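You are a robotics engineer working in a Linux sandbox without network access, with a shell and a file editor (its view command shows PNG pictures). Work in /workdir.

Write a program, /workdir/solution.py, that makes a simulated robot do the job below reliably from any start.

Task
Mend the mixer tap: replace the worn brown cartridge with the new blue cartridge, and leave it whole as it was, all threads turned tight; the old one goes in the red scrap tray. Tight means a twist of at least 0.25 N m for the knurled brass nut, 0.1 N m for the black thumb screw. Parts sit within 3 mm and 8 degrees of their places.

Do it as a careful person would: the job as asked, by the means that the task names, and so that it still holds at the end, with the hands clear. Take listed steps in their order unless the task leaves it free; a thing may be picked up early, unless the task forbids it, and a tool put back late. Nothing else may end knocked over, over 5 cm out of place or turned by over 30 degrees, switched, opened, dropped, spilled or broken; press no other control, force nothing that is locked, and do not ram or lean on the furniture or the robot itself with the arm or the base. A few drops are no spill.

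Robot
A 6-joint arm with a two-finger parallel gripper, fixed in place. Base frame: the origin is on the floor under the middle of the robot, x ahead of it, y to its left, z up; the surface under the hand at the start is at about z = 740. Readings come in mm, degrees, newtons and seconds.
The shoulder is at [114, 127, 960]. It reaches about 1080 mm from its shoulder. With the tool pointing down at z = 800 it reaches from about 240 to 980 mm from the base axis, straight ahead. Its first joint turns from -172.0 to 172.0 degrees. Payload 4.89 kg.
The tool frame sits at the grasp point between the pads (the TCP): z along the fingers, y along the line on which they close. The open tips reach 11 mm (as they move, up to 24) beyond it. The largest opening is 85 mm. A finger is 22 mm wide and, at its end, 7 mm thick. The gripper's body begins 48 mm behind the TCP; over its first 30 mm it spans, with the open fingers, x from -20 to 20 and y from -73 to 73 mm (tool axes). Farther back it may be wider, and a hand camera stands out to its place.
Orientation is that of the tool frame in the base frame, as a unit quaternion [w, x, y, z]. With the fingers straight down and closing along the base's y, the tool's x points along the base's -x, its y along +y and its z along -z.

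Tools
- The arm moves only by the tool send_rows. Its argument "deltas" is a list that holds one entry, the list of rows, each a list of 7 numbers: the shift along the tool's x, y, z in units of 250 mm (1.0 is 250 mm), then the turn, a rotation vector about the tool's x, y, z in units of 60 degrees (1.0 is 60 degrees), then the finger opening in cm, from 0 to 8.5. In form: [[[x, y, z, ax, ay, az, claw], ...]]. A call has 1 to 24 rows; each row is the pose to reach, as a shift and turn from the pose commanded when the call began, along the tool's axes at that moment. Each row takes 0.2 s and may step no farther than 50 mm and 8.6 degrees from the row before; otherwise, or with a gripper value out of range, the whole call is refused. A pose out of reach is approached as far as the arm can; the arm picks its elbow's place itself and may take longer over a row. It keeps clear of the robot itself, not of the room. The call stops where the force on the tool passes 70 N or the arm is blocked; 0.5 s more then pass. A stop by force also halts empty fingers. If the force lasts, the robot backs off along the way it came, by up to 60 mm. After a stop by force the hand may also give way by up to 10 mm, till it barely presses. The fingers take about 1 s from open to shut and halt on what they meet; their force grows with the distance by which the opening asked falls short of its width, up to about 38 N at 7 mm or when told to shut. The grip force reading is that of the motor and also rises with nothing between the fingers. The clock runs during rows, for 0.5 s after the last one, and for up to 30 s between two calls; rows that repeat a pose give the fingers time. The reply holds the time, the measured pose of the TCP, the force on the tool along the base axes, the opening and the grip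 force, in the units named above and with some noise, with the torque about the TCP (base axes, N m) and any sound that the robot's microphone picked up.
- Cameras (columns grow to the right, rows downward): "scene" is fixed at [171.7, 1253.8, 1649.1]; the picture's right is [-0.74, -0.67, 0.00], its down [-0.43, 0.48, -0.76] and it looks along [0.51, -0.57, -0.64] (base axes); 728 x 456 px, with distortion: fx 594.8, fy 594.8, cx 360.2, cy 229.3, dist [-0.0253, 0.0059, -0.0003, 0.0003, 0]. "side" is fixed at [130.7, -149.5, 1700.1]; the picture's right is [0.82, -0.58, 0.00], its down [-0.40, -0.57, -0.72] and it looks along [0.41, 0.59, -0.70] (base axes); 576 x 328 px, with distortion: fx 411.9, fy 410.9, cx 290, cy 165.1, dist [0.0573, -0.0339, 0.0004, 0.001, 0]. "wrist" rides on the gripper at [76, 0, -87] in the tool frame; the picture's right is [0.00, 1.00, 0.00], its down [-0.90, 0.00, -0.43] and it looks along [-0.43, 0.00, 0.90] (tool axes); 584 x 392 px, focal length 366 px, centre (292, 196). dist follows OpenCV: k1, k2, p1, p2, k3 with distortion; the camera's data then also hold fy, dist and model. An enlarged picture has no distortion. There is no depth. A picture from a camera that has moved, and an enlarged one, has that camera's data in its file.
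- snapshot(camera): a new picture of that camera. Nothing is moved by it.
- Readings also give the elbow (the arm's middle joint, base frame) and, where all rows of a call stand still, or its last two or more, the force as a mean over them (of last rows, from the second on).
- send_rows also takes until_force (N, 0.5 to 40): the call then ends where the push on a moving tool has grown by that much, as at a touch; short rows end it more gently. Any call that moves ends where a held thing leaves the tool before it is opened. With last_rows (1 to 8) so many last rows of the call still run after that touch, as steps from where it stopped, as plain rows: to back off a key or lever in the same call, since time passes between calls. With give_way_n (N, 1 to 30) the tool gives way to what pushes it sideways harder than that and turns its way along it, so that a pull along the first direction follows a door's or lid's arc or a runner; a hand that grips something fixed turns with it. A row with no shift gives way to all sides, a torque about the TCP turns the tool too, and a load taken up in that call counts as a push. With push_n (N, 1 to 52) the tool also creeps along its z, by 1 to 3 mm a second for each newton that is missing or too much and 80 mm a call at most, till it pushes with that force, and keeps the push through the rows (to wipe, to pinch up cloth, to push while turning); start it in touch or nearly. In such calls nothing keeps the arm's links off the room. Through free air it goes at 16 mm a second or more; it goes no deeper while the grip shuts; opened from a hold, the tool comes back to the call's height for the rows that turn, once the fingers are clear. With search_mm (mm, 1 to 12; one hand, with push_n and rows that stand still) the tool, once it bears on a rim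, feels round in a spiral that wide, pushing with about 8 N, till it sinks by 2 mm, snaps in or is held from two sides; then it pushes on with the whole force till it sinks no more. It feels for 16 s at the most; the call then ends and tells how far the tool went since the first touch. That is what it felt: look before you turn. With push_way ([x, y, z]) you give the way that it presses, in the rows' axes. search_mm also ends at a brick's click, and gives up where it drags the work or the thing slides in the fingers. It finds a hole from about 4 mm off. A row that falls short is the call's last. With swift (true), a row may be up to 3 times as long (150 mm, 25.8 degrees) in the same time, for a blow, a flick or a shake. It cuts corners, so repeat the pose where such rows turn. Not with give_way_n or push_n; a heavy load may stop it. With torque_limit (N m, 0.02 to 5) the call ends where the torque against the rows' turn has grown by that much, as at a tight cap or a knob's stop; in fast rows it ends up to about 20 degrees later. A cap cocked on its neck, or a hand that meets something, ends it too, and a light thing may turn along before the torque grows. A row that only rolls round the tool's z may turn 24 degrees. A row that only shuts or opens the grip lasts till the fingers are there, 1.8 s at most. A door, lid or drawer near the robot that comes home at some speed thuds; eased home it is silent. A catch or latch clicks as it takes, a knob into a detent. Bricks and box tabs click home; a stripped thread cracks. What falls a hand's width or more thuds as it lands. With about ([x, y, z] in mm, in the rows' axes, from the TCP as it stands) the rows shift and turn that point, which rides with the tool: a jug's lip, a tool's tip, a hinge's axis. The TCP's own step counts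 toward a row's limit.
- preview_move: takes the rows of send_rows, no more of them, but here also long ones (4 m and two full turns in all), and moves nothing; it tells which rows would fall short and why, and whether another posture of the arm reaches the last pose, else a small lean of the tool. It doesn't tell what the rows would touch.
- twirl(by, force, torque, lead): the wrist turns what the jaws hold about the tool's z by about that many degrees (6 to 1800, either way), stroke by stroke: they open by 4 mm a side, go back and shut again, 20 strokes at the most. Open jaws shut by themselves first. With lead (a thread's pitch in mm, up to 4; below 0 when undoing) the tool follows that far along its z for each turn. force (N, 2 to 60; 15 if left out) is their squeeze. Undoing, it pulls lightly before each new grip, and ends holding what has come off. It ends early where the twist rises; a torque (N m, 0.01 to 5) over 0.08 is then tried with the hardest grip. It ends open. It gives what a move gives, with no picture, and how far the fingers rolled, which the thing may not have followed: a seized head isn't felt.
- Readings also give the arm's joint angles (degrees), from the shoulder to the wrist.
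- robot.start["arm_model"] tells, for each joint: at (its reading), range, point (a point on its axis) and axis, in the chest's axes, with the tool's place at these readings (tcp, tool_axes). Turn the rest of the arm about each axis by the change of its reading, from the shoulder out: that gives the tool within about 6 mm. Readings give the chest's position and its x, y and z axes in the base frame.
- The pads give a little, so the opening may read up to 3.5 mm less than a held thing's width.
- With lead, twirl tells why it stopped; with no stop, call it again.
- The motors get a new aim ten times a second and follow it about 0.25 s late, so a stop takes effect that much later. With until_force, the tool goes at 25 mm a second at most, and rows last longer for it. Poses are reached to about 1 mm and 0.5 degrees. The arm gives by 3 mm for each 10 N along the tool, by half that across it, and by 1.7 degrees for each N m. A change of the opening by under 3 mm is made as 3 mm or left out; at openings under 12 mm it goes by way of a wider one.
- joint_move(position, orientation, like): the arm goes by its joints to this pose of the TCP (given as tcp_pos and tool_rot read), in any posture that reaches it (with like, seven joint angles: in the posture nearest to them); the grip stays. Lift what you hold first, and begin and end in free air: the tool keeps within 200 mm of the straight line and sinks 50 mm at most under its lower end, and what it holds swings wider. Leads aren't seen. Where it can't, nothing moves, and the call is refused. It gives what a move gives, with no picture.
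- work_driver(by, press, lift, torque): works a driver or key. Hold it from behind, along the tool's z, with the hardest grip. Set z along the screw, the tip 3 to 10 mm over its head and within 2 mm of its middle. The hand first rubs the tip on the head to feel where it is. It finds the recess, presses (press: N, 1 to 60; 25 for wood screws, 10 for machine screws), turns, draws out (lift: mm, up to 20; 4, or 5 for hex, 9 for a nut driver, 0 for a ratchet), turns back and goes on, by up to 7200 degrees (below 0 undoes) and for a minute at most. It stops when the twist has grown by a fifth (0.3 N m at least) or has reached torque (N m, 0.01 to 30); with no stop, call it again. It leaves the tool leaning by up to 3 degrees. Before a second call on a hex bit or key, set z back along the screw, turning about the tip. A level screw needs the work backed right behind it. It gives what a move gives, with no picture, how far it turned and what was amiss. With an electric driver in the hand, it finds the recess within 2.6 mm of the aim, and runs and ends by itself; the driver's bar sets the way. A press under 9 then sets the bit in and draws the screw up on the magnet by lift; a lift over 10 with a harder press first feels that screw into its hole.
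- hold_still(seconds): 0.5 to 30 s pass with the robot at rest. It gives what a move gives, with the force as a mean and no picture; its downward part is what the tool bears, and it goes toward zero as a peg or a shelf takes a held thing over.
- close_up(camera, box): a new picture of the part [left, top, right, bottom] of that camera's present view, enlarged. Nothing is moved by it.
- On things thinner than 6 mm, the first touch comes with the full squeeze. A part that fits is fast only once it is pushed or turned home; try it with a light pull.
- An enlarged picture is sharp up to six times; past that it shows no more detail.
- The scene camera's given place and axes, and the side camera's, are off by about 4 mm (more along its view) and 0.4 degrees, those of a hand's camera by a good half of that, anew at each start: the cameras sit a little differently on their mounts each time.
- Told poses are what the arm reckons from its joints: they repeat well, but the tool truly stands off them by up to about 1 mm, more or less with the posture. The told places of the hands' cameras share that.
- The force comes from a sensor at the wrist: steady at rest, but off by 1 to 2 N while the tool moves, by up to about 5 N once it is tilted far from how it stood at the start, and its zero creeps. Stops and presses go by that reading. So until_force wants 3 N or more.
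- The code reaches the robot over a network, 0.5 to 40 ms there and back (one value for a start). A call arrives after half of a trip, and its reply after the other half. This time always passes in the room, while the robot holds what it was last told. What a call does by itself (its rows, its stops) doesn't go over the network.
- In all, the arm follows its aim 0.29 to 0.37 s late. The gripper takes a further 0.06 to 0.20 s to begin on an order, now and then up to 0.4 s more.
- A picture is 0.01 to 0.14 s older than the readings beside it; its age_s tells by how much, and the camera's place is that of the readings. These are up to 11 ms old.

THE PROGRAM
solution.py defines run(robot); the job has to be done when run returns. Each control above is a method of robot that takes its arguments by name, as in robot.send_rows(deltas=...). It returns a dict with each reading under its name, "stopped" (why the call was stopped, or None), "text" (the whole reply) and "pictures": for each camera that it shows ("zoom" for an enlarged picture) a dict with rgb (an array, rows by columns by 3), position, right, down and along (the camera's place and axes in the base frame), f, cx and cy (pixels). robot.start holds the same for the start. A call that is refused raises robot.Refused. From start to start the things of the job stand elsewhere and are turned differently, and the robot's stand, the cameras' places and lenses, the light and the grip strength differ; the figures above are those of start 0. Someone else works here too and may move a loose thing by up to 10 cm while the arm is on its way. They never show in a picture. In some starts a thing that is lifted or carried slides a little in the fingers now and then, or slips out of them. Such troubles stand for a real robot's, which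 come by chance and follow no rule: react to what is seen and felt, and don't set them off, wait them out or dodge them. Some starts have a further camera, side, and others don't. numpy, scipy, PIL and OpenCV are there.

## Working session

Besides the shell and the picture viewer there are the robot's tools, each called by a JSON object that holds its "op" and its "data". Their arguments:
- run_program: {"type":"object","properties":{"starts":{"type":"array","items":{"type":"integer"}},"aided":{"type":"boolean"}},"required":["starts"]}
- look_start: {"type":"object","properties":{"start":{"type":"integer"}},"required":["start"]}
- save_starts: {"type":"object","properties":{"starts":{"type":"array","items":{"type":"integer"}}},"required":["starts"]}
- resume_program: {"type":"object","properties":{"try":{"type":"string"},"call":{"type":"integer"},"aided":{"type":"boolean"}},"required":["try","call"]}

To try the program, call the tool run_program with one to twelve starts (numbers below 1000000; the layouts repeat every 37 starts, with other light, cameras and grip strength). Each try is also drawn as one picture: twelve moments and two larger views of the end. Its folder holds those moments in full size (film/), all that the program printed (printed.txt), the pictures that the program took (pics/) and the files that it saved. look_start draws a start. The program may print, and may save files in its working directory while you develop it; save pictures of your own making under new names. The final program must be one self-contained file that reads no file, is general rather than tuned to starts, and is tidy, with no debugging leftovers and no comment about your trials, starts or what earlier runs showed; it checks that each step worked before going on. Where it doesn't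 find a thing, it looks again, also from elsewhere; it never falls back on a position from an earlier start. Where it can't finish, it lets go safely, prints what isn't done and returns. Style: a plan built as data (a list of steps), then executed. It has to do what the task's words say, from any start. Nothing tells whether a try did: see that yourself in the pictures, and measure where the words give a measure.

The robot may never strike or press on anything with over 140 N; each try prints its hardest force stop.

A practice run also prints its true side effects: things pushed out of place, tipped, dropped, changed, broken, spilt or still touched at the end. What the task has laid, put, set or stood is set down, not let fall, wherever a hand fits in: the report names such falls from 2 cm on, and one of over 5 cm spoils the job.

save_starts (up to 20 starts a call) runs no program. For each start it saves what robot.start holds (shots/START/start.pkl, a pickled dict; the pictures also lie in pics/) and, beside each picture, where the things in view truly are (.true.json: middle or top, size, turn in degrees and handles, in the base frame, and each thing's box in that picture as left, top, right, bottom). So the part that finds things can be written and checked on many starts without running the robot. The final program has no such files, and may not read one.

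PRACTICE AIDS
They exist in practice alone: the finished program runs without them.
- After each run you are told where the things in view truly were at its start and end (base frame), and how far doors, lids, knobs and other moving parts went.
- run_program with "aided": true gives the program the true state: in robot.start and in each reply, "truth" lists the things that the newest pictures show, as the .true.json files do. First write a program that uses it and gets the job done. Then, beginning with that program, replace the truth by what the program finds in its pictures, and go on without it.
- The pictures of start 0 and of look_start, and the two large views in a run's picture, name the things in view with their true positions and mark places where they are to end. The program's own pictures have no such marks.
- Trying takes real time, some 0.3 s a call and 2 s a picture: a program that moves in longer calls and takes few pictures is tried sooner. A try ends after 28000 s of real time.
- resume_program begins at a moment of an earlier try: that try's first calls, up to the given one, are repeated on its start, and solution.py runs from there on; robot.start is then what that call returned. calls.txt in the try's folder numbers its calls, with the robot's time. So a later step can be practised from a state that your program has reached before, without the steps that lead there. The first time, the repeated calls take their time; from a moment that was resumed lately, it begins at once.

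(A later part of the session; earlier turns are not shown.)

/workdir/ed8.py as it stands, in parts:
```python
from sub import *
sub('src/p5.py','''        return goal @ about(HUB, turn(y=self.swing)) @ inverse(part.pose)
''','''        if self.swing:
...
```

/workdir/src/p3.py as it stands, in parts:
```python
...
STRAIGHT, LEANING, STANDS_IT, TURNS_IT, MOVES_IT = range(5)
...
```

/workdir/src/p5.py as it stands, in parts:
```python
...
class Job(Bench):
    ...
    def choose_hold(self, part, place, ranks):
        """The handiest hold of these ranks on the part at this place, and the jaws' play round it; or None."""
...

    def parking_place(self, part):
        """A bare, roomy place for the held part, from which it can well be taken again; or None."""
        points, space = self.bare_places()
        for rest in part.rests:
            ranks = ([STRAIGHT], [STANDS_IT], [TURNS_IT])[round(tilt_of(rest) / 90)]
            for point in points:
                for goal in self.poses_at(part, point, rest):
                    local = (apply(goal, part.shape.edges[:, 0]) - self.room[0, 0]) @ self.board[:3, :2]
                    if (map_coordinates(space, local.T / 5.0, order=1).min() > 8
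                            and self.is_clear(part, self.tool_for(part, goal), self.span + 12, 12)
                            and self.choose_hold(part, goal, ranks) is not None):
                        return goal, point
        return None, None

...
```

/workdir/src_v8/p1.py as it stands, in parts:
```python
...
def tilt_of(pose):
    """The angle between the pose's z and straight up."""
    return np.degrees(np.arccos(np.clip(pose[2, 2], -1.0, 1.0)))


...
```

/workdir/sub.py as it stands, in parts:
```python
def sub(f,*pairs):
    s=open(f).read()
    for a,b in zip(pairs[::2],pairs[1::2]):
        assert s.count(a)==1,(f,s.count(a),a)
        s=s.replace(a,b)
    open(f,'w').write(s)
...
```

```bash
cd /workdir && cat src/p1.py src/p3.py
```

```text
"""Mend the mixer tap: take it apart, swap the cartridge and build it up again.

Poses are 4 x 4 matrices in the base frame; lengths are in mm, angles in degrees.
A part's own frame lies in the middle of its foot, with z up and x towards the
spout, the lug or the lever's tail.
"""
from collections import namedtuple
from dataclasses import dataclass, field
from functools import partial
from itertools import islice

import cv2
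import numpy as np
from scipy.ndimage import map_coordinates
from scipy.optimize import least_squares
from scipy.spatial.transform import Rotation


class Trouble(Exception):
    """A step did not work."""
    weight = 1


class Missing(Trouble):
    """A thorough search found nothing."""
    weight = 4


# ---------------------------------------------------------------- geometry

def shift(x=0.0, y=0.0, z=0.0):
    pose = np.eye(4)
    pose[:3, 3] = x, y, z
    return pose


def turn(x=0.0, y=0.0, z=0.0):
    pose = np.eye(4)
    pose[:3, :3] = Rotation.from_rotvec([x, y, z], degrees=True).as_matrix()
    return pose


def standing(xy, z, heading=0.0):
    return shift(xy[0], xy[1], z) @ turn(z=heading)


def pointing_down(xy, z, heading):
    """The tool's pose with the fingers down and the camera out towards heading."""
    return standing(xy, z, heading) @ turn(x=180)


def at_height(pose, z):
    return shift(z=z - pose[2, 3]) @ pose


def about(point, rotation):
    return shift(*point) @ rotation @ inverse(shift(*point))


def turned_in_place(pose, rotation):
    return about(pose[:3, 3], rotation) @ pose


def turnings(pose, angles):
    return [turned_in_place(pose, turn(z=angle)) for angle in angles]


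def rolled_towards(pose, direction):
    """The pose, turned about its z so that its x points as nearly this way as it can."""
    x, y, _ = direction @ pose[:3, :3]
    return pose @ turn(z=np.degrees(np.arctan2(y, x)))


def inverse(pose):
    return np.linalg.inv(pose)


def apply(pose, points):
    return np.asarray(points, float) @ pose[:3, :3].T + pose[:3, 3]


def rotation_of(pose):
    return Rotation.from_matrix(pose[:3, :3]).as_rotvec(degrees=True)


def heading_of(pose):
    return np.degrees(np.arctan2(pose[1, 0], pose[0, 0]))


def tilt_of(pose):
    """The angle between the pose's z and straight up."""
    return np.degrees(np.arccos(np.clip(pose[2, 2], -1.0, 1.0)))


def angle_between(pose, other):
    return norm(rotation_of(inverse(pose) @ other))


def xy_of(pose):
    return pose[:2, 3].copy()


def towards(heading):
    return np.array([np.cos(np.radians(heading)), np.sin(np.radians(heading))])


def wrap(angle, period=360.0):
    return (angle + period / 2) % period - period / 2


def norm(vector):
    return np.linalg.norm(vector, axis=-1)


# --------------------------------------------------------------------- arm

OPEN = 85.0
WRIST_LIMIT = 170.0
GIVE = 0.3  # mm that the arm yields along the tool for each newton


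def finger_reach(gap):
    """How far the swinging fingertips stand beyond the TCP at this opening."""
    return np.sqrt(57.5 ** 2 - (gap / 2 - 5.7) ** 2) - 33.0


class Arm:
    """Moves the tool; aim is where the tool stands when nothing pushes on it."""

    def __init__(self, robot):
        self.robot = robot
        self.read(robot.start)
        self.aim = self.pose.copy()
        self.opening = min(OPEN, self.gap)
        self.zero = 0.0
        model = robot.start["arm_model"]
        points = np.array(model["point"]) + robot.start["chest position"]
        side = np.array(model["axis"][1])
        links = np.diff(points[[1, 3, 4]], axis=0)
        self.shoulder = np.array([*points[0, :2], points[1, 2]])
        self.length = norm(links - np.outer(links @ side, side)).sum()
        self.sideways = (points[6] - points[0]) @ side
        self.wrist_link = abs((points[6] - points[5]) @ model["axis"][5])
        self.hand_length = abs((self.pose[:3, 3] - points[5]) @ self.pose[:3, 2])

    def read(self, reply):
        w, x, y, z = reply["tool_rot"]
        self.pose = shift(*reply["tcp_pos"])
        self.pose[:3, :3] = Rotation.from_quat([x, y, z, w]).as_matrix()
        self.force = np.array(reply.get("mean force", reply["force"]))
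        self.twist = reply["wrist_torque"][2]
        self.gap = reply["finger_gap"]
        self.wrist = reply["joint angles"][-1]
        self.stopped = reply["stopped"]
        return reply

    def wrist_joints(self, pose):
        """Where the three joints of the wrist lie at this pose of the tool, from the hand back."""
        centre = pose[:3, 3] - self.hand_length * pose[:3, 2]
        x, y, _ = centre - self.shoulder
        swing = np.arctan2(y, x) - np.arcsin(min(1.0, self.sideways / np.hypot(x, y)))
        side = np.array([-np.sin(swing), np.cos(swing), 0.0])
        link = np.cross(pose[:3, 2], side)
        return np.cumsum([centre, -self.wrist_link * link / norm(link), -self.sideways * side], 0)

    def posture(self, pose):
        """The reach to spare at this pose of the tool, and the last joint's angle there."""
        last, middle, first = self.wrist_joints(pose)
        x, y, _ = (last - middle) @ pose[:3, :3]
        return self.length - norm(first - self.shoulder), np.degrees(np.arctan2(y, -x))

    def can_reach(self, pose):
        spare, wrist = self.posture(pose)
        return spare > 2.0 and abs(wrist) <= WRIST_LIMIT

    def eased(self, pose):
        """The pose, leaning outwards by the few degrees that it may take to bring it in reach."""
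        x, y = xy_of(pose) - self.shoulder[:2]
        for lean in np.arange(0, 25, 0.5) / np.hypot(x, y):
            leaning = turned_in_place(pose, turn(lean * y, -lean * x))
            if self.posture(leaning)[0] > 2.0:
                return leaning
        return pose

    def with_wrist(self, pose, angle):
        """The same pose, rolled so that the last joint stands at this angle."""
        return pose @ turn(z=angle - self.posture(pose)[1])

    def send(self, steps, **options):
        """Runs rows, each given as a shift and a turn along the tool's axes."""
        rows = [[*map(float, np.divide(step, [250] * 3 + [60] * 3)), self.opening / 10] for step in steps]
        reply = self.read(self.robot.send_rows(deltas=[rows], **options))
        self.aim = self.aim @ shift(*steps[-1][:3]) @ turn(*steps[-1][3:])
        if "out of reach" in reply["text"] and norm(self.aim[:3, 3] - self.pose[:3, 3]) > 3:
            self.aim = self.pose.copy()
            raise Trouble("the arm doesn't reach so far")
        if self.stopped:
            if angle_between(self.aim, self.pose) > 1.0:
                self.aim = self.pose.copy()
            self.aim[:3, 3] = self.pose[:3, 3]
            if not options:
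                raise Trouble(f"the arm was {self.stopped}")

    def line(self, target, step=45.0, rest=0, **options):
        """Goes straight to target, by at most step mm a row; tells whether it got there."""
        while True:
            way = inverse(self.aim) @ target
            way = np.concatenate([way[:3, 3], rotation_of(way)])
            count = int(max(1, np.ceil(norm(way[:3]) / step), np.ceil(norm(way[3:]) / 8.0)))
            steps = [way * min(1.0, k / count) for k in range(1, count + rest + 1)]
            self.send(steps[:24], **options)
            if self.stopped or count <= 24:
                return not self.stopped

    def roll(self, angle, sink=0.0, step=24.0, **options):
        """Rolls the tool, clockwise seen from above, while it goes sink mm ahead."""
        count = int(max(1, np.ceil(abs(angle) / step)))
        self.send([np.array([0, 0, sink, 0, 0, angle]) * k / count for k in range(1, count + 1)], **options)
        return not self.stopped

    def go(self, target, opening=None, **options):
        """Goes to target the way round that keeps the last joint within its range."""
        if opening is not None:
            self.opening = float(min(OPEN, opening))
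        left = self.posture(target)[1] - self.wrist
        if abs(left) > 50:
            self.roll(left - np.sign(left) * 20)
        self.line(target, **options)

    def trim(self, target, point=(0, 0, 0), within=0.5):
        """Corrects the tool's place in free air, till this point of the tool is on target."""
        for _ in range(4):
            miss = apply(target, point) - apply(self.pose, point)
            twist = angle_between(self.pose, target)
            if norm(miss[:2]) < within and abs(miss[2]) < 2 * within and twist < 0.8:
                break
            if twist >= 0.8:
                self.aim = self.pose.copy()
                self.line(target)
            else:
                self.line(shift(*miss) @ self.aim)
        self.aim[:3, 3] = self.pose[:3, 3]

    def rise(self, height, **options):
        return self.line(shift(z=height) @ self.aim, **options)

    def feel_down(self, z, step=1.5, force=4.0):
        """Lowers the tool to the height z at most; tells whether it touched on the way."""
        return not self.line(at_height(self.aim, z), step=step, until_force=force)

    def feel_round(self, push):
        """Presses down and feels round till the held thing sinks into its place."""
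        self.send([np.zeros(6)] * 3, push_n=push, search_mm=2, push_way=(-self.aim[2, :3]).tolist())
        self.aim[:3, 3] = self.pose[:3, 3]

    def draw_along(self, way, push):
        """Goes this way while pressing down on what lies under the fingertips."""
        self.line(shift(*way) @ self.aim, step=2.5, push_n=push)
        self.aim[:3, 3] = self.pose[:3, 3]

    def grip(self, opening):
        self.opening = float(min(OPEN, opening))
        self.send([np.zeros(6)])

    def rest(self):
        self.send([np.zeros(6)] * 2)

    def tare(self):
        self.rest()
        self.zero = self.force[2]

    def load(self, push, most):
        """Goes up or down, by most mm at the most, till the tool pushes so hard; tells whether it does."""
        gone = 0.0
        for _ in range(6):
            lack = push - (self.force[2] - self.zero)
            step = np.clip(gone + 1.3 * GIVE * lack, -most, most) - gone
            if abs(lack) < max(1.5, 0.12 * abs(push)) or abs(step) < 0.1:
                break
            self.rise(-step, step=2.5, rest=2)
            gone += step
        return abs(push - (self.force[2] - self.zero)) < max(1.5, 0.4 * abs(push))


# ------------------------------------------------------------------- parts

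TABLE_Z = 740.0
BOARD_Z = 749.0
BOARD_HALF = np.array([134.0, 310.0])
TRAVEL_Z = 930.0
HUB = (0.0, 0.0, 7.0)         # the middle of the lever's hub
TAIL_END = (87.5, 0.0, 23.0)  # and the end of its tail
ANY_SIDE = tuple(range(0, 360, 30))
ANY_TURN = tuple(range(0, 360, 10))

# A tint against the board's green, its tolerance, and the most brightness against the picture's.
Paint = namedtuple("Paint", "tint tolerance brightest", defaults=[np.inf])
GREEN = Paint((0.0, 0.0), 0.09)
TAN = Paint((-0.285, -0.35), 0.09)
GREY = Paint((-0.18, -0.08), 0.12)
BLACK = Paint((-0.2, -0.12), 0.16, 0.9)
RED = Paint((-1.35, -1.3), 0.45)
BLUE = Paint((0.25, 0.9), 0.55)
BROWN = Paint((-0.42, -0.75), 0.25)
BRASS = Paint((-0.45, -1.5), 0.55)

# What a hold is good for: fitting the part, or else only standing it up, turning it over or moving it.
STRAIGHT, LEANING, STANDS_IT, TURNS_IT, MOVES_IT = range(5)


@dataclass
class Hold:
    """A way to grip a part."""
    pose: np.ndarray  # of the tool, in the part's frame
    width: float
    rank: int
    cost: float
    swing: int        # how far the part has to turn between the pads to come upright


def hold_at(centre, width, rank, cost=0.0, back=0.0, swing=0):
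    """The hold that comes down the z of centre, with the fingertips 7 mm past it, less back."""
    pose = centre @ shift(z=finger_reach(width) - 7 + back) @ turn(x=180)
    return Hold(pose, width, rank, cost + back + 70 * rank * (rank > LEANING), swing)


def working_holds(width, tips, *choices):
    """Holds from above, with the fingertips at this height; they lean where the reach is short.

    Each choice lists headings of the tool; the better ones come first.
    """
    return [hold_at(shift(z=tips + 7) @ turn(z=side) @ turn(y=lean), width, LEANING if lean else STRAIGHT,
                    cost=1.6 * abs(lean) + 1.5 * order, back=12 * abs(towards(lean)[1]))
            for lean in (0, 8, -8, 16, -16, 24, -24, 32, -32)
            for order, sides in enumerate(choices) for side in sides]


def drop_low_holds(part, goal):
    """Drops the holds that would stand the part up at goal only with the hand in the ground."""
    part.holds = [hold for hold in part.holds if hold.rank != STANDS_IT
                  or apply(goal @ hold.pose, hand_points(hold.width))[:, 2].min() > 2.5]


def slanted_holds(centre, width, sides):
    """Holds at any slant about the line on which the jaws close."""
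    return [hold_at(centre @ turn(z=side) @ turn(y=slant), width,
                    STANDS_IT + (abs(slant) > 45) + (abs(slant) > 135), back=back)
            for side in sides for slant in range(-180, 180, 15) for back in (0, 4, 8)[:2 + (slant % 90 == 45)]]


@dataclass(eq=False)
class Part:
    """A thing of the job."""
    name: str
    shape: Shape
    height: float
    paint: Paint
    turns: tuple = (0,)      # headings in which it looks different
    keyed: bool = False      # whether only a small lug tells its heading
    deck: Shape = None       # the part of it on which others can come to rest
    plain: Shape = None      # its shape once it has fallen, seen from any side
    is_round: bool = False   # whether that shape is the same whatever its roll
    is_tiny: bool = False    # whether it takes enlarged pictures to tell how it has fallen
    slants: list = None      # groups of poses in which it may lodge
    holds: list = field(default_factory=list)
    rests: list = field(default_factory=lambda: [shift()])  # its poses on a level surface, the best first
    base: object = None      # the part on which it sits
    seat: float = 0.0        # height of its foot on that part
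    entry: float = 0.0       # how far over its seat it begins to engage
    pitch: float = 0.0       # of its thread
    thread: float = 0.0      # how far over its seat the thread ends
    torque: float = 0.0      # N m to which it is tightened
    snap: float = 0.0        # N that snap it on or off
    holder: object = None    # the part or the hand that carries it
    pose: np.ndarray = None  # in the holder's frame, else in the base frame; None while it is lost
    fallen: bool = False     # whether it is out of its upright pose
    last: np.ndarray = None  # where it was lost


def make_round(part, plain, radius, middle, can_invert=True):
    """Adds the ways in which a round part comes to rest after a fall, and the holds on it there."""
    sides, half = range(0, 360, 15), part.height / 2
    part.plain, part.is_round = plain, True
    part.slants = [[turn(y=-tilt - step) for step in (7.5, 22.5, 37.5)] for tilt in range(0, 180, 45)]
    part.rests += [shift(x=half, z=radius) @ turn(y=-90), shift(z=part.height) @ turn(y=180)][:1 + can_invert]
    part.holds += slanted_holds(shift(z=middle), 2 * radius, sides)
    part.holds += [hold_at(shift(z=half) @ turn(z=side) @ turn(y=90) @ turn(z=end), part.height, TURNS_IT, 20, back)
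                   for side in sides for end in (90, -90) for back in (0, 4)]


def make_parts():
    """The tap with its parts fitted, the new cartridge and the scrap tray."""
    plate = block(-53, 76, 64.5, 0, 12.5) + frame(-53.4, 76.3, 64.8, 12.8, spacing=4)
    spout = block(20, 112, 13, -16, 1) + path((30, 13, 0), (111, 13, 0), (111, -13, 0), (30, -13, 0), spacing=5)
    shape = (plate + spout.at(shift(z=66) @ turn(y=-4.8))
             + ring(27.1, 17.9) + drum(26.5, 12, 17) + ring(24, 78) + drum(23.9, 17, 78)
             + ring(16.5, 90, 14) + ring(13.9, 90, 17) + drum(16.4, 78, 90, 14))
    tap = Part("tap", shape, 146, GREY, ANY_TURN, deck=block(-53, 76, 64.5, 0, 14.5))

    barrel = (ring(12.5, 1.3, 14) + ring(12.5, 32, 14) + drum(12.5, 0, 32)
              + ring(9.1, 32) + ring(9.1, 41) + drum(9.1, 32, 41))
    lug = (block(12, 15.4, 2.7, 8, 30.6)
           + path((12.4, 2.7, 30.6), (15.4, 2.7, 30.6), (15.4, -2.7, 30.6), (12.4, -2.7, 30.6), spacing=0.7)
           + path((15.4, 2.7, 30.6), (15.4, 2.7, 8), (15.4, -2.7, 8), (15.4, -2.7, 30.6), spacing=1.5))
    stem = (block(-4, 4, 4, 42, 57.6) + ring(1.85, 58)
            + frame(-4, 4, 4, 42.5, spacing=1.3) + frame(-4, 4, 4, 57.6, spacing=1))
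    old, new = (Part(name, barrel + lug + stem, 58, paint, ANY_TURN, keyed=True,
                     holds=working_holds(8, 44, [90, 270], [0], [180]), base=tap, seat=72, entry=18)
                for name, paint in (("worn cartridge", BROWN), ("new cartridge", BLUE)))
    plain = (ring(11.5, 0) + ring(12.6, 2.3) + ring(12.6, 5) + ring(12.5, 32) + drum(12.5, 1, 32)
             + ring(9.1, 32) + ring(8.8, 42) + drum(9.1, 32, 41.5) + drum(4.6, 42, 57.6) + ring(4.4, 58))
    for part in (old, new):
        make_round(part, plain, 12.5, 18, can_invert=False)

    shape = (ring(21, 0.5) + ring(17, 0) + ring(21, 25.3) + drum(20.9, 0, 25.3, 17)
             + ring(19.9, 27) + ring(9.7, 27) + drum(19.8, 24, 27, 9.7))
    nut = Part("nut", shape, 27, BRASS, holds=working_holds(41.5, 7.5, ANY_SIDE),
               base=tap, seat=80, entry=10, pitch=1.5, thread=4.5, torque=0.37)
    make_round(nut, shape, 21, 16)

    shape = (ring(24, 0.5) + ring(22, 0) + drum(24, 0, 30, 22)
             + ring(22.6, 33.2) + ring(10.5, 36) + drum(22.5, 30, 33.2, 10.5))
    cover = Part("cover", shape, 36, GREY, holds=working_holds(48, 11.5, np.arange(22.5, 360, 45)),
                 base=tap, seat=78, entry=28, snap=22)
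    make_round(cover, shape, 24, 18)

    slope = shift(z=12.6) @ turn(y=-11)
    tail = path((17, 9.7, 0), (88, 9.7, 0), (88, -9.7, 0), (17, -9.7, 0), spacing=3)
    shape = (ring(15.8, 16.3, 40) + drum(15.8, 0, 16.3) + ring(12.9, 19.1, 40) + drum(12.9, 16, 19)
             + (tail + block(10, 88, 9.7, -6, 0)).at(slope))
    underside = (ring(15.8, 0) + frame(-4.3, 4.3, 4.3, 0)
                 + (tail + block(10, 88, 9.7, 0, 5)).at(shift(x=1.5, z=2.7) @ turn(y=-13.5)))
    rests = [shift(z=4.4) @ turn(y=16), *(shift(z=15.8) @ turn(y=4) @ turn(x=roll) for roll in (90, -90)),
             shift(z=20.2) @ turn(y=185.5)]
    slants = [[turn(y=dip) for dip in dips] for dips in ((60, 50, 40), (30, 15, 0))]
    slants += [[turn(y=5) @ turn(x=roll + step) for step in (-20, 0, 20)] for roll in (45, -45, 135, -135)]
    lever = Part("lever", shape, 31, GREY, ANY_TURN, plain=shape + underside, slants=slants,
                 holds=working_holds(32, 2.5, [0], [180]), rests=rests, base=tap, seat=115, entry=15)
    uses = {**dict.fromkeys(range(-60, 31, 15), STANDS_IT), **dict.fromkeys(range(135, 211, 15), MOVES_IT)}
    lever.holds += [hold_at(centre @ turn(y=slant) @ turn(z=side), width, rank, cost, back)
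                    for centre, width, cost in ((shift(z=9), 32, 0), (slope @ shift(40, 0, -4), 19.6, 10))
                    for slant, rank in uses.items() for side in (0, 180) for back in (0, 4)]
    lever.holds += [hold_at(shift(*HUB) @ turn(y=-135) @ turn(z=side), 32, TURNS_IT, back=3, swing=70)
                    for side in (0, 180)]

    head = ring(8, 22) + drum(8.8, 10, 20.3) + drum(7.9, 20, 22)
    screw = Part("thumb screw", head, 22, BLACK, holds=working_holds(18, 12.5, ANY_SIDE),
                 is_tiny=True, rests=[shift(x=9, z=1.6) @ turn(y=-53)],
                 base=lever, seat=9, entry=9, pitch=0.8, thread=3.0, torque=0.19)
    make_round(screw, head + ring(8.8, 10) + ring(8.8, 20.3) + ring(2, 0) + drum(2, 0, 10), 9, 15)
    screw.holds = [hold for hold in screw.holds if hold.rank < MOVES_IT]
    screw.holds += [hold_at(shift(z=13.4) @ turn(z=side) @ turn(y=slant), 18, TURNS_IT, 30, back=8)
                    for side in ANY_SIDE for slant in (135, -135)]
    drop_low_holds(screw, shift(z=-4))
    for part in (old, new, nut, cover, lever):
        drop_low_holds(part, part.rests[0])

    wall = block(47, 50, 50, 0, 20.2) + path((50.3, -38, 20.3), (50.3, 38, 20.3), spacing=4)
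    shape = sum((wall.at(turn(z=angle)) for angle in (0, 90, 180, 270)), Shape())
    tray = Part("scrap tray", shape, 22, RED, tuple(range(0, 90, 6)), deck=block(-47, 47, 47, 0, 4))

    for part in (old, nut, cover, lever, screw):
        part.holder, part.pose = part.base, shift(z=part.seat)
    return dict(tap=tap, old=old, nut=nut, cover=cover, lever=lever, screw=screw, new=new, tray=tray)
```

```bash
cd /workdir && cat src/p2.py; cat t15.py; echo ------; cat t12.py; echo -----; cat rp.py; echo ----; cat inject.py; echo ----; cat inject2.py; echo ---; cat devlog.py; cat sub.py
```

```text
# ------------------------------------------------------------------ shapes

class Shape:
    """A thing as the camera sees it: points along its edges, and the solids that hide them."""

    def __init__(self, edges=(), frames=(), bounds=()):
        self.edges = np.reshape(edges, (-1, 2, 3))    # pairs of points, a short way apart
        self.frames = np.reshape(frames, (-1, 4, 4))  # the pose of each solid,
        self.bounds = np.reshape(bounds, (-1, 2, 4))  # and its least and greatest x, y, z and radius

    def __add__(self, other):
        return Shape(np.vstack([self.edges, other.edges]), np.vstack([self.frames, other.frames]),
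                     np.vstack([self.bounds, other.bounds]))

    def at(self, pose):
        return Shape(apply(pose, self.edges), pose @ self.frames, self.bounds)

    def bulk(self):
        return Shape((), self.frames, self.bounds)

    def local(self, points):
        """The points in the frame of each solid."""
        return (np.reshape(points, (-1, 3)) - self.frames[:, None, :3, 3]) @ self.frames[:, :3, :3]

    def holds(self, points, margin=0.0):
        """Which of these points lie in the solids, grown by margin."""
        local = self.local(points)
        local = np.dstack([local, np.hypot(local[..., 0], local[..., 1])])
        return np.all((local > self.bounds[:, :1] - margin) & (local < self.bounds[:, 1:] + margin), -1).any(0)

    def hides(self, points, eye):
        """Which of these points the solids hide from this place."""
        start, far = self.local(points), norm(eye - points)
        way = (self.local(eye) - start) / far[:, None] + 1e-9
        low, high = self.bounds[:, :1] + 0.1, self.bounds[:, 1:] - 0.1
        (x, y, _), (dx, dy, _) = np.moveaxis(start, -1, 0), np.moveaxis(way, -1, 0)
        nearest = -(x * dx + y * dy) / (dx * dx + dy * dy)
        bore, outer = (np.sqrt(np.maximum(0, nearest ** 2 + (radius ** 2 - x * x - y * y) / (dx * dx + dy * dy)))
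                       for radius in (np.maximum(low[..., 3], 0), high[..., 3]))
        walls = (low[..., :3] - start) / way, (high[..., :3] - start) / way
        enter = np.maximum(np.minimum(*walls).max(-1), np.maximum(nearest - outer, 0.6))
        leave = np.minimum(np.maximum(*walls).min(-1), np.minimum(nearest + outer, far - 30))
        hollow = np.minimum(leave, nearest + bore) - np.maximum(enter, nearest - bore)
        return np.any(leave - enter - np.maximum(hollow, 0) > 0.4, 0)

    def flanks(self, eye):
        """The lines by which the tall round solids stand out, seen from this place."""
        lines = Shape()
        for pose, (x, y, _), (z0, z1), radius in zip(self.frames, self.local(eye)[:, 0], self.bounds[..., 2],
                                                     self.bounds[:, 1, 3]):
            if z1 - z0 > 8 and np.hypot(x, y) > 2 * radius:
                for aside in np.arccos(radius / np.hypot(x, y)) * np.array([-1, 1]):
                    foot = radius * towards(np.degrees(np.arctan2(y, x) + aside))
                    lines += path((*foot, z0), (*foot, z1), spacing=1.5).at(pose)
        return lines

    def seen_from(self, eye, others):
        """The edges that nothing hides from this place."""
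        edges = (self + self.flanks(eye)).edges
        return edges[~(self + others).hides(edges[:, 0], eye)]


def path(*corners, spacing=2.0):
    """Straight edges from corner to corner."""
    lines = []
    for start, end in zip(np.array(corners[:-1], float), np.array(corners[1:], float)):
        points = np.linspace(start, end, int(np.ceil(norm(end - start) / spacing)) + 2)[1:-1]
        lines.append(np.stack([points, points + 0.2 * (end - start) / norm(end - start)], 1))
    return Shape(np.vstack(lines))


def frame(x0, x1, half, z, spacing=2.0):
    return path((x0, half, z), (x1, half, z), (x1, -half, z), (x0, -half, z), (x0, half, z), spacing=spacing)


def ring(radius, z, gap=0.0):
    """A round edge about the z axis, broken by gap degrees on either side of x."""
    angles = np.linspace(gap, 360 - gap, int(16 + 3 * radius), endpoint=False)[:, None] + [0, 0.5]
    return Shape(np.stack([*(radius * towards(angles)), np.full_like(angles, z)], -1))


def drum(radius, z0, z1, bore=-9.0):
    return Shape((), np.eye(4), [(-radius, -radius, z0, bore), (radius, radius, z1, radius)])


def block(x0, x1, half, z0, z1):
    return Shape((), np.eye(4), [(x0, -half, z0, -1e4), (x1, half, z1, 1e4)])


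def fingers(gap):
    """The room that the fingers take, in the tool's frame."""
    tip = finger_reach(gap)
    pad = block(-11.5, 11.5, 4.5, tip - 40, tip + 0.5).at(shift(y=gap / 2 + 4))
    link = block(-14, 14, 8, tip - 45, tip - 16).at(shift(y=gap / 2 + 10))
    knuckle = block(-20, 20, 16, -60, tip - 34).at(shift(y=gap / 2 + 16))
    finger = pad + link + knuckle
    return finger + finger.at(turn(z=180))


def hand_points(gap):
    """Points over the gripper and its camera, in the tool's frame."""
    tip = finger_reach(gap)
    levels = [(11, gap / 2 + 7, tip), (11, gap / 2 + 9, tip - 9), (14, gap / 2 + 18, tip - 18),
              (20, gap / 2 + 31, tip - 36), (20, gap / 2 + 31, -48), (40, max(45, gap / 2 + 31), -78)]
    slices = [grid((0, 0), (x, y), 7.0, z) for x, y, z in levels] + [grid((76, 0), 22, 8.0, -76)]
    points = np.concatenate([points.reshape(-1, 3) for points in slices])
    return points[(abs(points[:, 1]) > gap / 2 - 1) | (points[:, 2] < -40)]


# ---------------------------------------------------------------- pictures

class View:
    """A picture with the pose of its camera; others is the hand in it."""

    def __init__(self, picture, others=Shape()):
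        self.data = picture
        self.others = others
        self.told = shift(*picture["position"])
        self.told[:3, :3] = Rotation.from_matrix(
            np.transpose([picture["right"], picture["down"], picture["along"]])).as_matrix()
        self.camera = self.told
        self.rgb = cv2.GaussianBlur(np.asarray(picture["rgb"], np.float32), (0, 0), 0.8)
        self.size = np.array(self.rgb.shape[1::-1])

    def project(self, points, camera=None):
        """The columns and rows at which these points are seen."""
        local = apply(inverse(self.camera if camera is None else camera), points)
        depth = np.maximum(local[..., 2], 1.0)
        x, y = local[..., 0] / depth, local[..., 1] / depth
        if "dist" in self.data:
            k1, k2, p1, p2, k3 = self.data["dist"]
            r2 = np.minimum(x * x + y * y, 2.0)
            grow = 1 + r2 * (k1 + r2 * (k2 + r2 * k3))
            x, y = (x * grow + 2 * p1 * x * y + p2 * (r2 + 2 * x * x),
                    y * grow + 2 * p2 * x * y + p1 * (r2 + 2 * y * y))
        f = self.data["f"]
        return np.stack([self.data["cx"] + f * x, self.data["cy"] + self.data.get("fy", f) * y], -1) - 0.5

    def scale(self, points):
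        """Pixels to the mm at these points."""
        return self.data["f"] / np.maximum((points - self.camera[:3, 3]) @ self.camera[:3, 2], 1.0)

    def shows(self, pixels, margin=2.0):
        return np.all((pixels > margin) & (pixels < self.size - 1 - margin), -1)

    def colours(self, points):
        """The colours at a grid of points; black where the picture doesn't show them."""
        pixels = self.project(points)
        return sample(self.rgb, pixels) * self.shows(pixels)[..., None]

    def outline(self, shape, pose):
        """The shape's edges in sight: their points in its own frame, their pixels and normals."""
        edges = shape.at(pose).seen_from(self.camera[:3, 3], self.others)
        pixels = self.project(edges)
        along = pixels[:, 1] - pixels[:, 0]
        normals = along[:, ::-1] * [1, -1] / (norm(along)[:, None] + 1e-9)
        return apply(inverse(pose), edges[:, 0]), pixels[:, 0], normals

    def grain(self, blur):
        """The clearness and doubled angle of the edge at each pixel, as a cosine and a sine."""
        roots = cv2.GaussianBlur(np.sqrt(self.rgb + 4), (0, 0), 0.4 * blur)
        dy, dx = (slope * max(blur, 2.0) for slope in np.gradient(roots, axis=(0, 1)))
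        xx, yy, xy = (cv2.GaussianBlur(product.sum(-1), (0, 0), 0.5 * blur) for product in (dx * dx, dy * dy, dx * dy))
        return np.stack([xx - yy, 2 * xy], -1) / (xx + yy + 0.1)[..., None]

    def edges_near(self, pixels, normals, window):
        """How far along each normal the best edge lies, within window pixels; and which have one."""
        steps = np.linspace(-1, 1, 25) * (window[:, None] + 1.5)
        pitch = steps[:, 1] - steps[:, 0]
        points = pixels[:, None] + steps[..., None] * normals[:, None]
        aside = normals[:, None, ::-1] * [1, -1]
        slope = sum(sample(self.rgb, points + 0.7 * normals[:, None] + k * aside)
                    - sample(self.rgb, points - 0.7 * normals[:, None] + k * aside) for k in (-2, 0, 2))
        left, middle, right = (norm(slope)[:, k:k + 23] / 3 for k in range(3))
        peaks = (middle >= left) & (middle > right) & (middle > 3.0)
        worth = peaks * np.sqrt(middle) * np.exp(-(steps[:, 1:-1] / window[:, None]) ** 2)
        best = np.arange(len(pixels)), worth.argmax(1)
        fine = 0.5 * (left - right)[best] / np.minimum((left - 2 * middle + right)[best], -1e-6)
        return steps[:, 1:-1][best] + np.clip(fine, -1, 1) * pitch, peaks.any(1)


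def sample(image, pixels):
    return cv2.remap(image, pixels.astype(np.float32), None, cv2.INTER_LINEAR)


def grid(centre, half, cell, z=0.0):
    """Points in a level rectangle; the first index runs along x."""
    xs, ys = (np.linspace(c - h, c + h, round(2 * h / cell) + 1) for c, h in zip(centre, np.broadcast_to(half, 2)))
    x, y = np.meshgrid(xs, ys, indexing="ij")
    return np.stack([x, y, np.full_like(x, z)], -1)


def tint(colours):
    """Green and blue against red, on a log scale: the same in light and shade."""
    logs = np.log(colours + 4.0)
    return logs[..., 1:] - logs[..., :1]


def specks(mask):
    """The small patches of a mask."""
    solid = cv2.morphologyEx(mask.astype(np.uint8), cv2.MORPH_OPEN, np.ones((3, 3)))
    _, labels, stats, _ = cv2.connectedComponentsWithStats(solid)
    return stats[labels, cv2.CC_STAT_AREA] < 80


def nudge(values):
    return shift(*values[:3]) @ turn(*values[3:])


def scan(shape, poses, views, offsets, cell, count=1):
    """Slides the shape from each pose by the offsets; gives the places that the pictures bear out best."""
    offsets = offsets.reshape(-1, 1, 3)
    scores = np.zeros((len(poses), len(offsets)))
    for view in views:
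        grain = view.grain(max(1.0, cell * view.scale(poses[0][:3, 3])))
        for pose, score in zip(poses, scores):
            points, _, normals = view.outline(shape, pose)
            skip = 1 + len(points) * scores.size * len(views) // 20000000
            (x, y), points = normals[::skip].T, apply(pose, points[::skip])
            for first in range(0, len(offsets) if len(points) else 0, 4000):
                seen = sample(grain, view.project(points + offsets[first:first + 4000]))
                agreement = seen[..., 0] * (x * x - y * y) + seen[..., 1] * (2 * x * y)
                score[first:first + 4000] += skip * (agreement - 0.3).sum(1)
    found, best = [], scores.max(0)
    while len(found) < count and np.isfinite(best).any():
        place = best.argmax()
        found.append(shift(*offsets[place, 0]) @ poses[scores[:, place].argmax()])
        best[norm(offsets[:, 0] - offsets[place]) < 4 * cell] = -np.inf
    return found


def fit(shape, pose, views, freedom, mount=(0,) * 6, windows=(1.5, 0.8, 0.5)):
    """Lays the shape's edges on those in the pictures.

    freedom and mount tell how far the pose and the camera may be off, as three shifts and three turns.
    Gives the pose, the camera's correction and the share of the edges that were found in their places.
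    """
    spread = np.array([*freedom, *mount], float)
    free = spread > 0

    def unpack(values):
        every = np.zeros(12)
        every[free] = values * spread[free]
        return pose @ nudge(every[:6]), nudge(every[6:])

    def misses(values):
        placed, error = unpack(values)
        return np.concatenate([((view.project(apply(placed, points), camera @ error) - pixels) * normals).sum(1)
                               for view, camera, points, pixels, normals in matches])

    def costs(values):
        return np.concatenate([np.arcsinh(misses(values)), 2 * values])

    cameras = [view.camera for view in views]
    values = np.zeros(free.sum())
    for window in windows:
        placed, error = unpack(values)
        matches, expected = [], 0
        for view, camera in zip(views, cameras):
            view.camera = camera @ error
            points, pixels, normals = view.outline(shape, placed)
            points, pixels, normals = (each[view.shows(pixels, 6)] for each in (points, pixels, normals))
            if len(points):
                scale = view.scale(apply(placed, points))
                offsets, found = view.edges_near(pixels, normals, np.maximum(window * scale, 1.5))
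                pixels, weights = pixels + offsets[:, None] * normals, normals / np.hypot(0.4, 0.12 * scale)[:, None]
                matches.append((view, camera, points[found], pixels[found], weights[found]))
                expected += len(points)
            view.camera = camera
        if expected < 20:
            return pose, np.eye(4), 0.0
        values = least_squares(costs, values, max_nfev=12).x
    return *unpack(values), (np.abs(misses(values)) < 2).sum() / expected


def find_board(views):
    """The pose of the green work board, with x away from the robot, or None."""
    cell = 5.0
    points = grid((600, 0), (600, 1100), cell, BOARD_Z)
    green = np.zeros(points.shape[:2], np.float32)
    for view in views:
        colours = view.colours(points)
        hue = tint(colours) - np.median(tint(view.rgb), (0, 1))
        seen = colours.sum(-1) > 30
        green += seen * np.where((hue[..., 0] > 0.17) & (hue[..., 1] < hue[..., 0] + 0.1), 1.0, -0.2)
    best, board = 0.25, None
    for heading in np.arange(-90, 90, 3.0):
        inside = np.abs(apply(turn(z=-heading), grid((0, 0), 340, cell))[..., :2]) < BOARD_HALF
        mask = inside.all(-1).astype(np.float32)
        cover = cv2.filter2D(green, -1, mask / mask.sum(), borderType=cv2.BORDER_CONSTANT)
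        if cover.max() > best:
            best = cover.max()
            board = standing(points.reshape(-1, 3)[cover.argmax()], BOARD_Z, heading)
    return board
exec(open('rp.py').read())
import sys
t=time.time(); make_parts(); print('make',time.time()-t)
j,L,P=setup('031_start72'); rng=np.random.default_rng(0)
s,lever=j.parts['screw'],j.parts['lever']
def chain(part,place,holder=None,noise=1.0):
    res=[]
    for step in range(5):
        fallen=tilt_of(place)>30
        j.note(part,None,place,fallen); j.tried=[]
        if holder: j.attach(part,holder,place); holder=None
        c=j.choose_hold(part,place,range(2 if fallen else 0,5))
        if c is None: res.append('drag'); break
        h=c[0]; j.span,j.proper,j.swing=h.width,h.rank<=1,h.swing; tool=place@h.pose
        part.holder=HAND; part.pose=shift(*rng.normal(0,noise,3)*[1,0,1])@inverse(tool)@(rolled_towards(place,-tool[:3,2]) if part.is_round and fallen else place); part.fallen=not j.proper
        res.append(f'{h.rank}/{h.cost:.0f}/{180-tilt_of(tool):.0f}')
        if j.tap_goal(part) is not None: res.append('OK'); break
        g,_=j.parking_place(part)
        if g is None: res.append('NOROOM'); break
        place=g; res.append(f'->{tilt_of(g):.0f}')
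    return ' '.join(res)
for ri in (0,1,2):
    for n in range(6):
        p=apply(j.board,[rng.uniform(-200,200),rng.uniform(-280,280),0]); j.note(s,None,None); p[2]=j.floor_at(p[:2])
        print('screw',ri,p.round(),chain(s,standing(p,p[2],rng.uniform(0,360))@s.rests[ri]),flush=True)
j.note(s,None,None)
for n in range(4):
    print('lever on tap',chain(lever,j.tap.pose@shift(3,0,126.4)@turn(y=52.5),j.tap),flush=True)
for ri in (1,2,3):
    for n in range(5):
        j.note(lever,None,None); pts,_=j.bare_places(); p=pts[rng.integers(len(pts))]
        print('lever',ri,p.round(),chain(lever,standing(p,p[2],rng.uniform(0,360))@lever.rests[ri]),flush=True)
------
exec(open('rp.py').read())
j,L,P=setup('030_start66'); rng=np.random.default_rng(0)
for k in ('screw','lever'): j.note(j.parts[k],None,None)
for key in ('nut','cover'):
  for k in ('nut','cover'): j.note(j.parts[k],None,None)
  part=j.parts[key]
  for ri in (1,2):
    res=[]
    for n in range(12):
        pts,_=j.bare_places(); p=pts[rng.integers(len(pts))]
        place=standing(p,p[2],rng.uniform(0,360))@part.rests[ri]
        j.note(part,None,place,True); j.tried=[]
        c=j.choose_hold(part,place,range(2,5))
        if c is None: res.append('none'); j.note(part,None,None); continue
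        h=c[0]; j.span,j.proper,j.swing=h.width,False,0
        tool=place@h.pose; part.holder=HAND; part.pose=shift(*rng.normal(0,1,3)*[1,0,1])@inverse(tool)@rolled_towards(place,-tool[:3,2])
        g,_=j.parking_place(part); res.append((h.rank,round(h.cost),None if g is None else round(tilt_of(g)))); j.note(part,None,None)
    print(key,ri,res,flush=True)
-----

exec(open('off.py').read())
import re
class Rb: Refused=KeyError
def nums(s): return np.array([float(x) for x in re.findall(r'-?\d+\.?\d*(?:e-?\d+)?',s)])
KEY={'tap':'tap','worn cartridge':'old','new cartridge':'new','nut':'nut','cover':'cover','lever':'lever','thumb screw':'screw','scrap tray':'tray'}
MID={'tap':(29.7,0,45),'old':(1.5,0,29),'new':(1.5,0,29),'nut':(0,0,13.5),'cover':(0,0,18),'lever':(36.5,0,14.5),'screw':(0,0,11),'tray':(0,0,11)}
def job(run):
    rb=Rb(); rb.start=dev.start(int(run.split('start')[1])%37); j=Job(rb); L=open(run+'/log.txt').read()
    j.error=nudge(nums(re.search(r'< cal \[([^\]]*)\]',L).group(1))); return j,L
def events(L,kind):
    for m in re.finditer(r'#(\d+) +< '+kind+r' (True|False) s([\d.]+) ([a-z ]+) at \[([^\]]*)\] h(\S+) lean(\S+)(?: rel\[([^\]]*)\])? \| err\[([^\]]*)\] (\S+) tilt(\S+)',L):
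        yield dict(n=int(m[1]),ok=m[2]=='True',s=float(m[3]),key=KEY.get(m[4]),at=nums(m[5]),h=float(m[6]),lean=float(m[7]),rel=None if m[8] is None else nums(m[8]),err=nums(m[9]),dyaw=float(m[10]),tilt=float(m[11]))
def pics(run):
    out={}
    for call,suffix in(('close_up','zoom'),('snapshot',None)):
        ns=[int(l.split()[0]) for l in open(run+'/calls.txt') if call in l]
        fs=[f for f in sorted(glob.glob(run+'/pics/*.png'),key=lambda f:int(f.split('/')[-1].split('_')[0])) if ('zoom' in f)==(suffix=='zoom') and '/000_' not in f]
        out.update(zip(ns,fs))
    return out
def setup(name):
    run=glob.glob('runs/'+name+'*')[0]; P=pics(run); j,L=job(run)
    j.board=find_board([View(q) for _,q in j.robot.start['pictures'].items() if _!='wrist'])
    v=view(P[min(k for k in P if 'wrist' in P[k])]); j.green=np.median(tint(v.colours(apply(j.board, grid((0, 0), BOARD_HALF - 20, 8)))), (0, 1))
    for k in ('tap','tray','new'): j.identify(j.parts[k],v,xy_of(j.board),(270,400))
    v.camera=v.told@j.error; j.map_room(v)
    m=re.search(r'< cal .* tap at \[([^\]]*)\] h(\S+)',L); j.tap.pose=standing(nums(m[1]),749,float(m[2]))
    return j,L,P
----


# ======== development: forced drops and torque probes
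_INJ=dict(p=0.3,most=1,torque=False,salt=3,only=['lever'],plan=(0,1,2,9,10,12))
if _INJ['plan']: PLAN[:]=[PLAN[i] for i in _INJ['plan']]
_J={}
_init=Job.__init__
def _init2(self,robot):
    _init(self,robot); _J['job']=self; _J['n']=0; _J['done']=set()
    _J['rng']=np.random.default_rng(int(abs(sum(robot.start['tcp_pos']))*10)+_INJ['salt'])
Job.__init__=_init2
_send=Arm.send
def _send2(self,steps,**options):
    job=_J.get('job'); held=job and job.held()
    moving=norm(np.array(steps[-1])[:3])>15 or norm(np.array(steps[-1])[3:])>30
    if held and moving and self.aim[2,3]>790 and not options and self.opening==0 and _J['n']<_INJ['most'] and held.name not in _J['done'] and (not _INJ['only'] or held.name in _INJ['only']) and _J['rng'].random()<_INJ['p']:
        _J['n']+=1; _J['done'].add(held.name); k=int(_J['rng'].integers(0,max(1,len(steps)-2)))
        steps=list(steps[:k+4])[:22]; steps+=[steps[-1]]*2
        rows=[[*map(float,np.divide(s,[250]*3+[60]*3)),0.0 if i<k else min(8.5,(self.gap+12)/10)] for i,s in enumerate(steps)]
        log('DROP',held.name,k,len(steps)); self.read(self.robot.send_rows(deltas=[rows])); self.aim=self.pose.copy(); self.grip(0)
        raise Trouble(f'forced drop of the {held.name}')
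    return _send(self,steps,**options)
Arm.send=_send2
def _probe(job,part,tag):
    arm=job.arm; arm.grip(job.span+10); arm.rest(); zero=arm.twist; job.clasp(part,part.holds[0]); T=[]
    if arm.wrist<-140: return
    for _ in range(14):
        _stroke(job,part,-1.5); T.append(round(zero-arm.twist,2))
    log('BREAK',tag,part.name,max(T),T)
_stroke=Job.stroke; _drive=Job.drive
def _stroke2(self,part,angle,**o):
    if _INJ['torque'] and angle<0 and ('u',part.name) not in _J['done']:
        _J['done'].add(('u',part.name)); w=self.arm.wrist; _probe(self,part,'start'); angle+=w-self.arm.wrist
    return _stroke(self,part,angle,**o)
def _drive2(self,part):
    r=_drive(self,part)
    if r and _INJ['torque'] and ('t',part.name) not in _J['done']:
        _J['done'].add(('t',part.name)); _probe(self,part,'end'); return False
    return r
Job.stroke=_stroke2; Job.drive=_drive2
----


# ======== development: lets the thumb screw fall from a small height
def _toss(job,part):
    rng=np.random.default_rng(int(abs(sum(job.robot.start['tcp_pos']))*10)+1)
    job.undo(part); job.lift(part); pts,_=job.bare_places(); p=pts[rng.integers(len(pts))]
    tool=job.arm.with_wrist(pointing_down(p,p[2]+rng.uniform(45,70),0),0)@turn(y=rng.uniform(15,35))
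    job.travel(tool); job.arm.line(job.arm.eased(tool),step=30); job.arm.grip(40); job.arm.rest(); job.forget(part); log('DROP screw'); job.travel(tool)
PLAN[:]=[PLAN[0],('toss',_toss,['screw']),PLAN[10],PLAN[12]]
---


# ======== development logging
np.set_printoptions(precision=2,suppress=True,linewidth=200)
import functools, json, traceback, time as _time
_LOG=open('log.txt','w'); _S={'t':0,'n':0,'truth':{},'depth':0}
_NAMES={'tap':'mixer tap','worn cartridge':'worn brown cartridge','new cartridge':'blue cartridge','nut':'nut','cover':'chrome cover','lever':'tap lever','thumb screw':'black thumb screw','scrap tray':'red scrap tray'}
_MID={'tap':(29.7,0,45),'worn cartridge':(1.5,0,29),'new cartridge':(1.5,0,29),'nut':(0,0,13.5),'cover':(0,0,18),'lever':(36.5,0,14.5),'thumb screw':(0,0,11),'scrap tray':(0,0,11)}
def log(*a): print(f"{_S['t']:6.1f} #{_S['n']:<3d}"+' '*_S['depth'],*a,file=_LOG,flush=True)
def _v(T): return np.r_[T[:3,3],rotation_of(T)]
class _Robot:
    def __init__(s,r): s._r=r; s.start=r.start; s.Refused=r.Refused
    def __getattr__(s,name):
        f=getattr(s._r,name)
        def call(**kw):
            r=f(**kw); _S['n']+=1; _S['t']=r.get('time_s',_S['t'])
            if 'truth' in r:
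                for t in r['truth']:
                    if 'centre' not in t: continue
                    t['n']=_S['n']; o=_S['truth'].get(t['name']); _S['truth'][t['name']]=t
                    if o and (np.abs(np.subtract(o['centre'],t['centre'])).max()>3 or abs((o.get('tilt') or 0)-(t.get('tilt') or 0))>5): log('  TRUTH',t['name'],o['centre'],f"#{o['n']} ->",t['centre'],t['yaw'],t.get('tilt'))
            if name=='send_rows':
                rows=kw['deltas'][0]; L=np.array(rows[-1])*([250]*3+[60]*3+[10])
                extra=[l[:70] for l in r['text'].split('\n') if l.startswith(('heard','stopped','out of')) or 'reach' in l]
                log(f"  .{len(rows)} {np.round(L,1).tolist()} {({k:v for k,v in kw.items() if k!='deltas'}) or ''} p{r['tcp_pos']} j{r['joint angles'][-1]} F{r.get('mean force',r['force'])} T{r['wrist_torque'][2]} g{r['finger_gap']}",*extra)
            else: log('  .'+name,kw)
            return r
        return call
def _cmp(job,part):
    if part.pose is None: return ''
    P=job.place_of(part); out=f"{part.name} at {P[:3,3]} h{heading_of(P):.1f} lean{tilt_of(P):.1f}"+" FALLEN"*bool(part.fallen)
    if part.holder is not None: out+=f" rel{_v(part.pose if part.holder is not HAND else turn(x=180)@part.pose)}"
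    t=next((t for k,t in _S['truth'].items() if _NAMES[part.name] in k),None)
    if t and t['n']>=_S['n']-1: out+=f" | err{apply(P,_MID[part.name])-t['centre']} {wrap(heading_of(P)-t['yaw']+90):.1f} tilt{t.get('tilt')}"
    return out
def _wrap(cls,name):
    f=getattr(cls,name)
    @functools.wraps(f)
    def g(self,*a,**k):
        parts=[x for x in a if isinstance(x,Part)]
        if name not in('spot','settle'): log('>',name,*[p.name for p in parts])
        _S['depth']+=1
        try: r=f(self,*a,**k)
        except Trouble as e:
            _S['depth']-=1
            if not hasattr(e,'seen'): e.seen=1; log('!',name,e,[(t['name'],t['centre'],t['yaw'],t.get('tilt'),t['n']) for p in parts for k,t in _S['truth'].items() if _NAMES[p.name] in k])
            raise
        _S['depth']-=1
        if name=='settle': log('  settle',parts[0].name,r[0][:3,3],f'h{heading_of(r[0]):.0f} share {r[1]:.2f}')
        elif name=='spot': log('  spot',parts[0].name,r[0][0] if r[0][0] is None else r[0][0][:3,3],f'share {r[0][1]:.2f}')
        elif name=='calibrate': log('< cal',_v(self.error),_cmp(self,self.tap))
        elif name in('inspect','measure','gauge','seek','survey'): log('<',name,r,f"s{_S.get('share',0):.2f}",_cmp(self,parts[0]))
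        elif name in('is_fast','wind_up'): log('<',name,r)
        return r
    setattr(cls,name,g)
for _n in 'locate inspect spot settle calibrate seek measure gauge survey'.split(): _wrap(Bench,_n)
for _n in 'take surround lift set_down lay_aside undo tighten offer is_fast wind_up is_seated recover drag swing_down'.split(): _wrap(Job,_n)
_tri=Bench.triangulate
def _tri2(self,part,views,middle):
    r=_tri(self,part,views,middle); log('  triangulate',len(views),middle,r is not None and f'{r[:3,3]} h{heading_of(r):.0f} tilt{tilt_of(r):.0f}'); return r
Bench.triangulate=_tri2
_ch=Job.choose_hold
def _ch2(self,part,place,ranks):
    r=_ch(self,part,place,ranks)
    if len(ranks)>1: log('  hold',part.name,r and (r[0].rank,r[0].width,r[1],round(180-tilt_of(place@r[0].pose)),round(r[0].cost)))
    return r
Job.choose_hold=_ch2
_fit=fit
def fit(*a,**k):
    r=_fit(*a,**k); _S['share']=r[2]; return r
_run=run
def run(robot):
    try: _run(_Robot(robot))
    except Exception:
        log(traceback.format_exc()); print(traceback.format_exc()[-500:])
def sub(f,*pairs):
    s=open(f).read()
    for a,b in zip(pairs[::2],pairs[1::2]):
        assert s.count(a)==1,(f,s.count(a),a)
        s=s.replace(a,b)
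    open(f,'w').write(s)
def between(f,a,b,new):
    s=open(f).read(); i=s.index(a); j=s.index(b,i+1); open(f,'w').write(s[:i]+new+s[j:])
```

```bash
cd /workdir && cp -r src src_v9pre && python3 - <<'E'
from sub import *
sub('src/p5.py',
'''    def parking_place(self, part):
''','''    def is_handy(self, part, place):
        """Whether a part at this place can be taken with room to spare, in the best hold that its pose allows."""
        choice = self.choose_hold(part, place, [(STRAIGHT, STANDS_IT, TURNS_IT)[round(tilt_of(place) / 90)]])
        return choice is not None and choice[1] > 10

    def parking_place(self, part):
''',
'''            ranks = ([STRAIGHT], [STANDS_IT], [TURNS_IT])[round(tilt_of(rest) / 90)]
''','',
'''and self.choose_hold(part, goal, ranks) is not None):''','''and self.is_handy(part, goal)):''')
E
cat off.py | head -20; ./mk.sh; (time timeout 500 python3 t15.py) 2>&1 | tail -50
```

```text
import glob, json, dev, time
exec(''.join(open(f'src/p{k}.py').read() for k in (1,2,3,4,5)))
np.set_printoptions(precision=2,suppress=True,linewidth=200)
_d=dev.start(0); _w=View(_d['pictures']['wrist'])
MOUNT=inverse(pointing_down(_d['tcp_pos'],_d['tcp_pos'][2],180))@_w.told
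def view(path,gap=85,err=np.eye(4)):
    v=View(dev.pic(path)); v.tool=v.told@inverse(MOUNT); v.others=fingers(gap).at(v.tool); v.camera=v.told@err; v.path=path; return v
def draw(v,shape,pose,z=1,col=(255,0,255),im=None):
    if im is None: im=cv2.resize(np.ascontiguousarray(v.data['rgb']),None,fx=z,fy=z,interpolation=cv2.INTER_CUBIC)
    for p in v.outline(shape,pose)[1]:
        q=(p+.5)*z-.5
        if abs(q).max()<5000: cv2.circle(im,(int(round(q[0]*8)),int(round(q[1]*8))),6,col,-1,cv2.LINE_AA,3)
    return im
def save(ims,cols,out='v/a.png'):
    h=max(i.shape[0] for i in ims); w=max(i.shape[1] for i in ims); rows=-(-len(ims)//cols)
    M=np.zeros((h*rows,w*cols,3),np.uint8)
    for k,i in enumerate(ims): M[k//cols*h:k//cols*h+i.shape[0],k%cols*w:k%cols*w+i.shape[1]]=i
    cv2.imwrite(out,M[...,::-1])
def vec(T): return np.r_[T[:3,3],rotation_of(T)]
def bundle(sets,groups,cams,fixed=(),windows=(2,1.2,.8,.6,.5),campri=(3,3,3,.4,.4,.4)):
make 0.6359124183654785
screw 0 [816. 306. 749.] 2/144/23 OK
screw 0 [744. 553. 749.] 2/148/8 OK
screw 0 [933. 198. 740.] 2/148/8 OK
screw 0 [665. 358. 749.] 2/144/23 OK
screw 0 [793. 366. 749.] 2/148/14 OK
screw 0 [821. 376. 749.] 2/148/24 OK
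screw 1 [676. 629. 749.] 2/148/45 OK
screw 1 [791. 339. 749.] 3/230/0 ->90 2/148/45 OK
screw 1 [582. 599. 749.] 2/148/45 OK
screw 1 [884. 300. 749.] 2/148/45 OK
screw 1 [791. 316. 749.] 3/214/15 ->53 2/148/8 OK
screw 1 [650. 660. 749.] 3/210/0 ->90 2/148/45 OK
screw 2 [728. 434. 764.] drag
screw 2 [669. 538. 749.] 3/248/45 ->90 2/148/45 OK
screw 2 [811. 715. 740.] drag
screw 2 [534. 643. 740.] 3/248/45 ->90 2/148/45 OK
screw 2 [756. 391. 764.] 3/248/45 ->90 2/148/45 OK
screw 2 [832. 450. 764.] 3/218/45 ->90 2/148/45 OK
lever on tap 2/140/23 ->16 0/0/16 OK
lever on tap 2/140/23 ->16 0/0/16 OK
lever on tap 2/140/23 ->16 0/0/16 OK
lever on tap 2/140/23 ->16 0/0/16 OK
lever 1 [820. 290. 749.] drag
lever 1 [778. 589. 749.] drag
lever 1 [699. 601. 749.] drag
lever 1 [852. 283. 749.] drag
lever 1 [877. 181. 749.] drag
lever 2 [838. 279. 749.] drag
lever 2 [707. 248. 749.] drag
lever 2 [644. 572. 749.] drag
lever 2 [619. 612. 749.] drag
lever 2 [767. 571. 749.] drag
lever 3 [863. 177. 749.] 4/280/5 ->175 3/213/51 ->16 0/0/16 OK
lever 3 [616. 179. 740.] 4/284/10 ->175 3/213/51 ->16 0/0/16 OK
lever 3 [746. 596. 749.] 4/280/10 ->175 3/213/51 ->16 0/0/16 OK
lever 3 [661. 314. 749.] 3/213/51 ->16 0/0/16 OK
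lever 3 [686. 335. 749.] 4/280/5 ->175 3/213/51 ->16 0/0/16 OK

real	0m47.615s
user	0m47.681s
sys	0m0.224s
```

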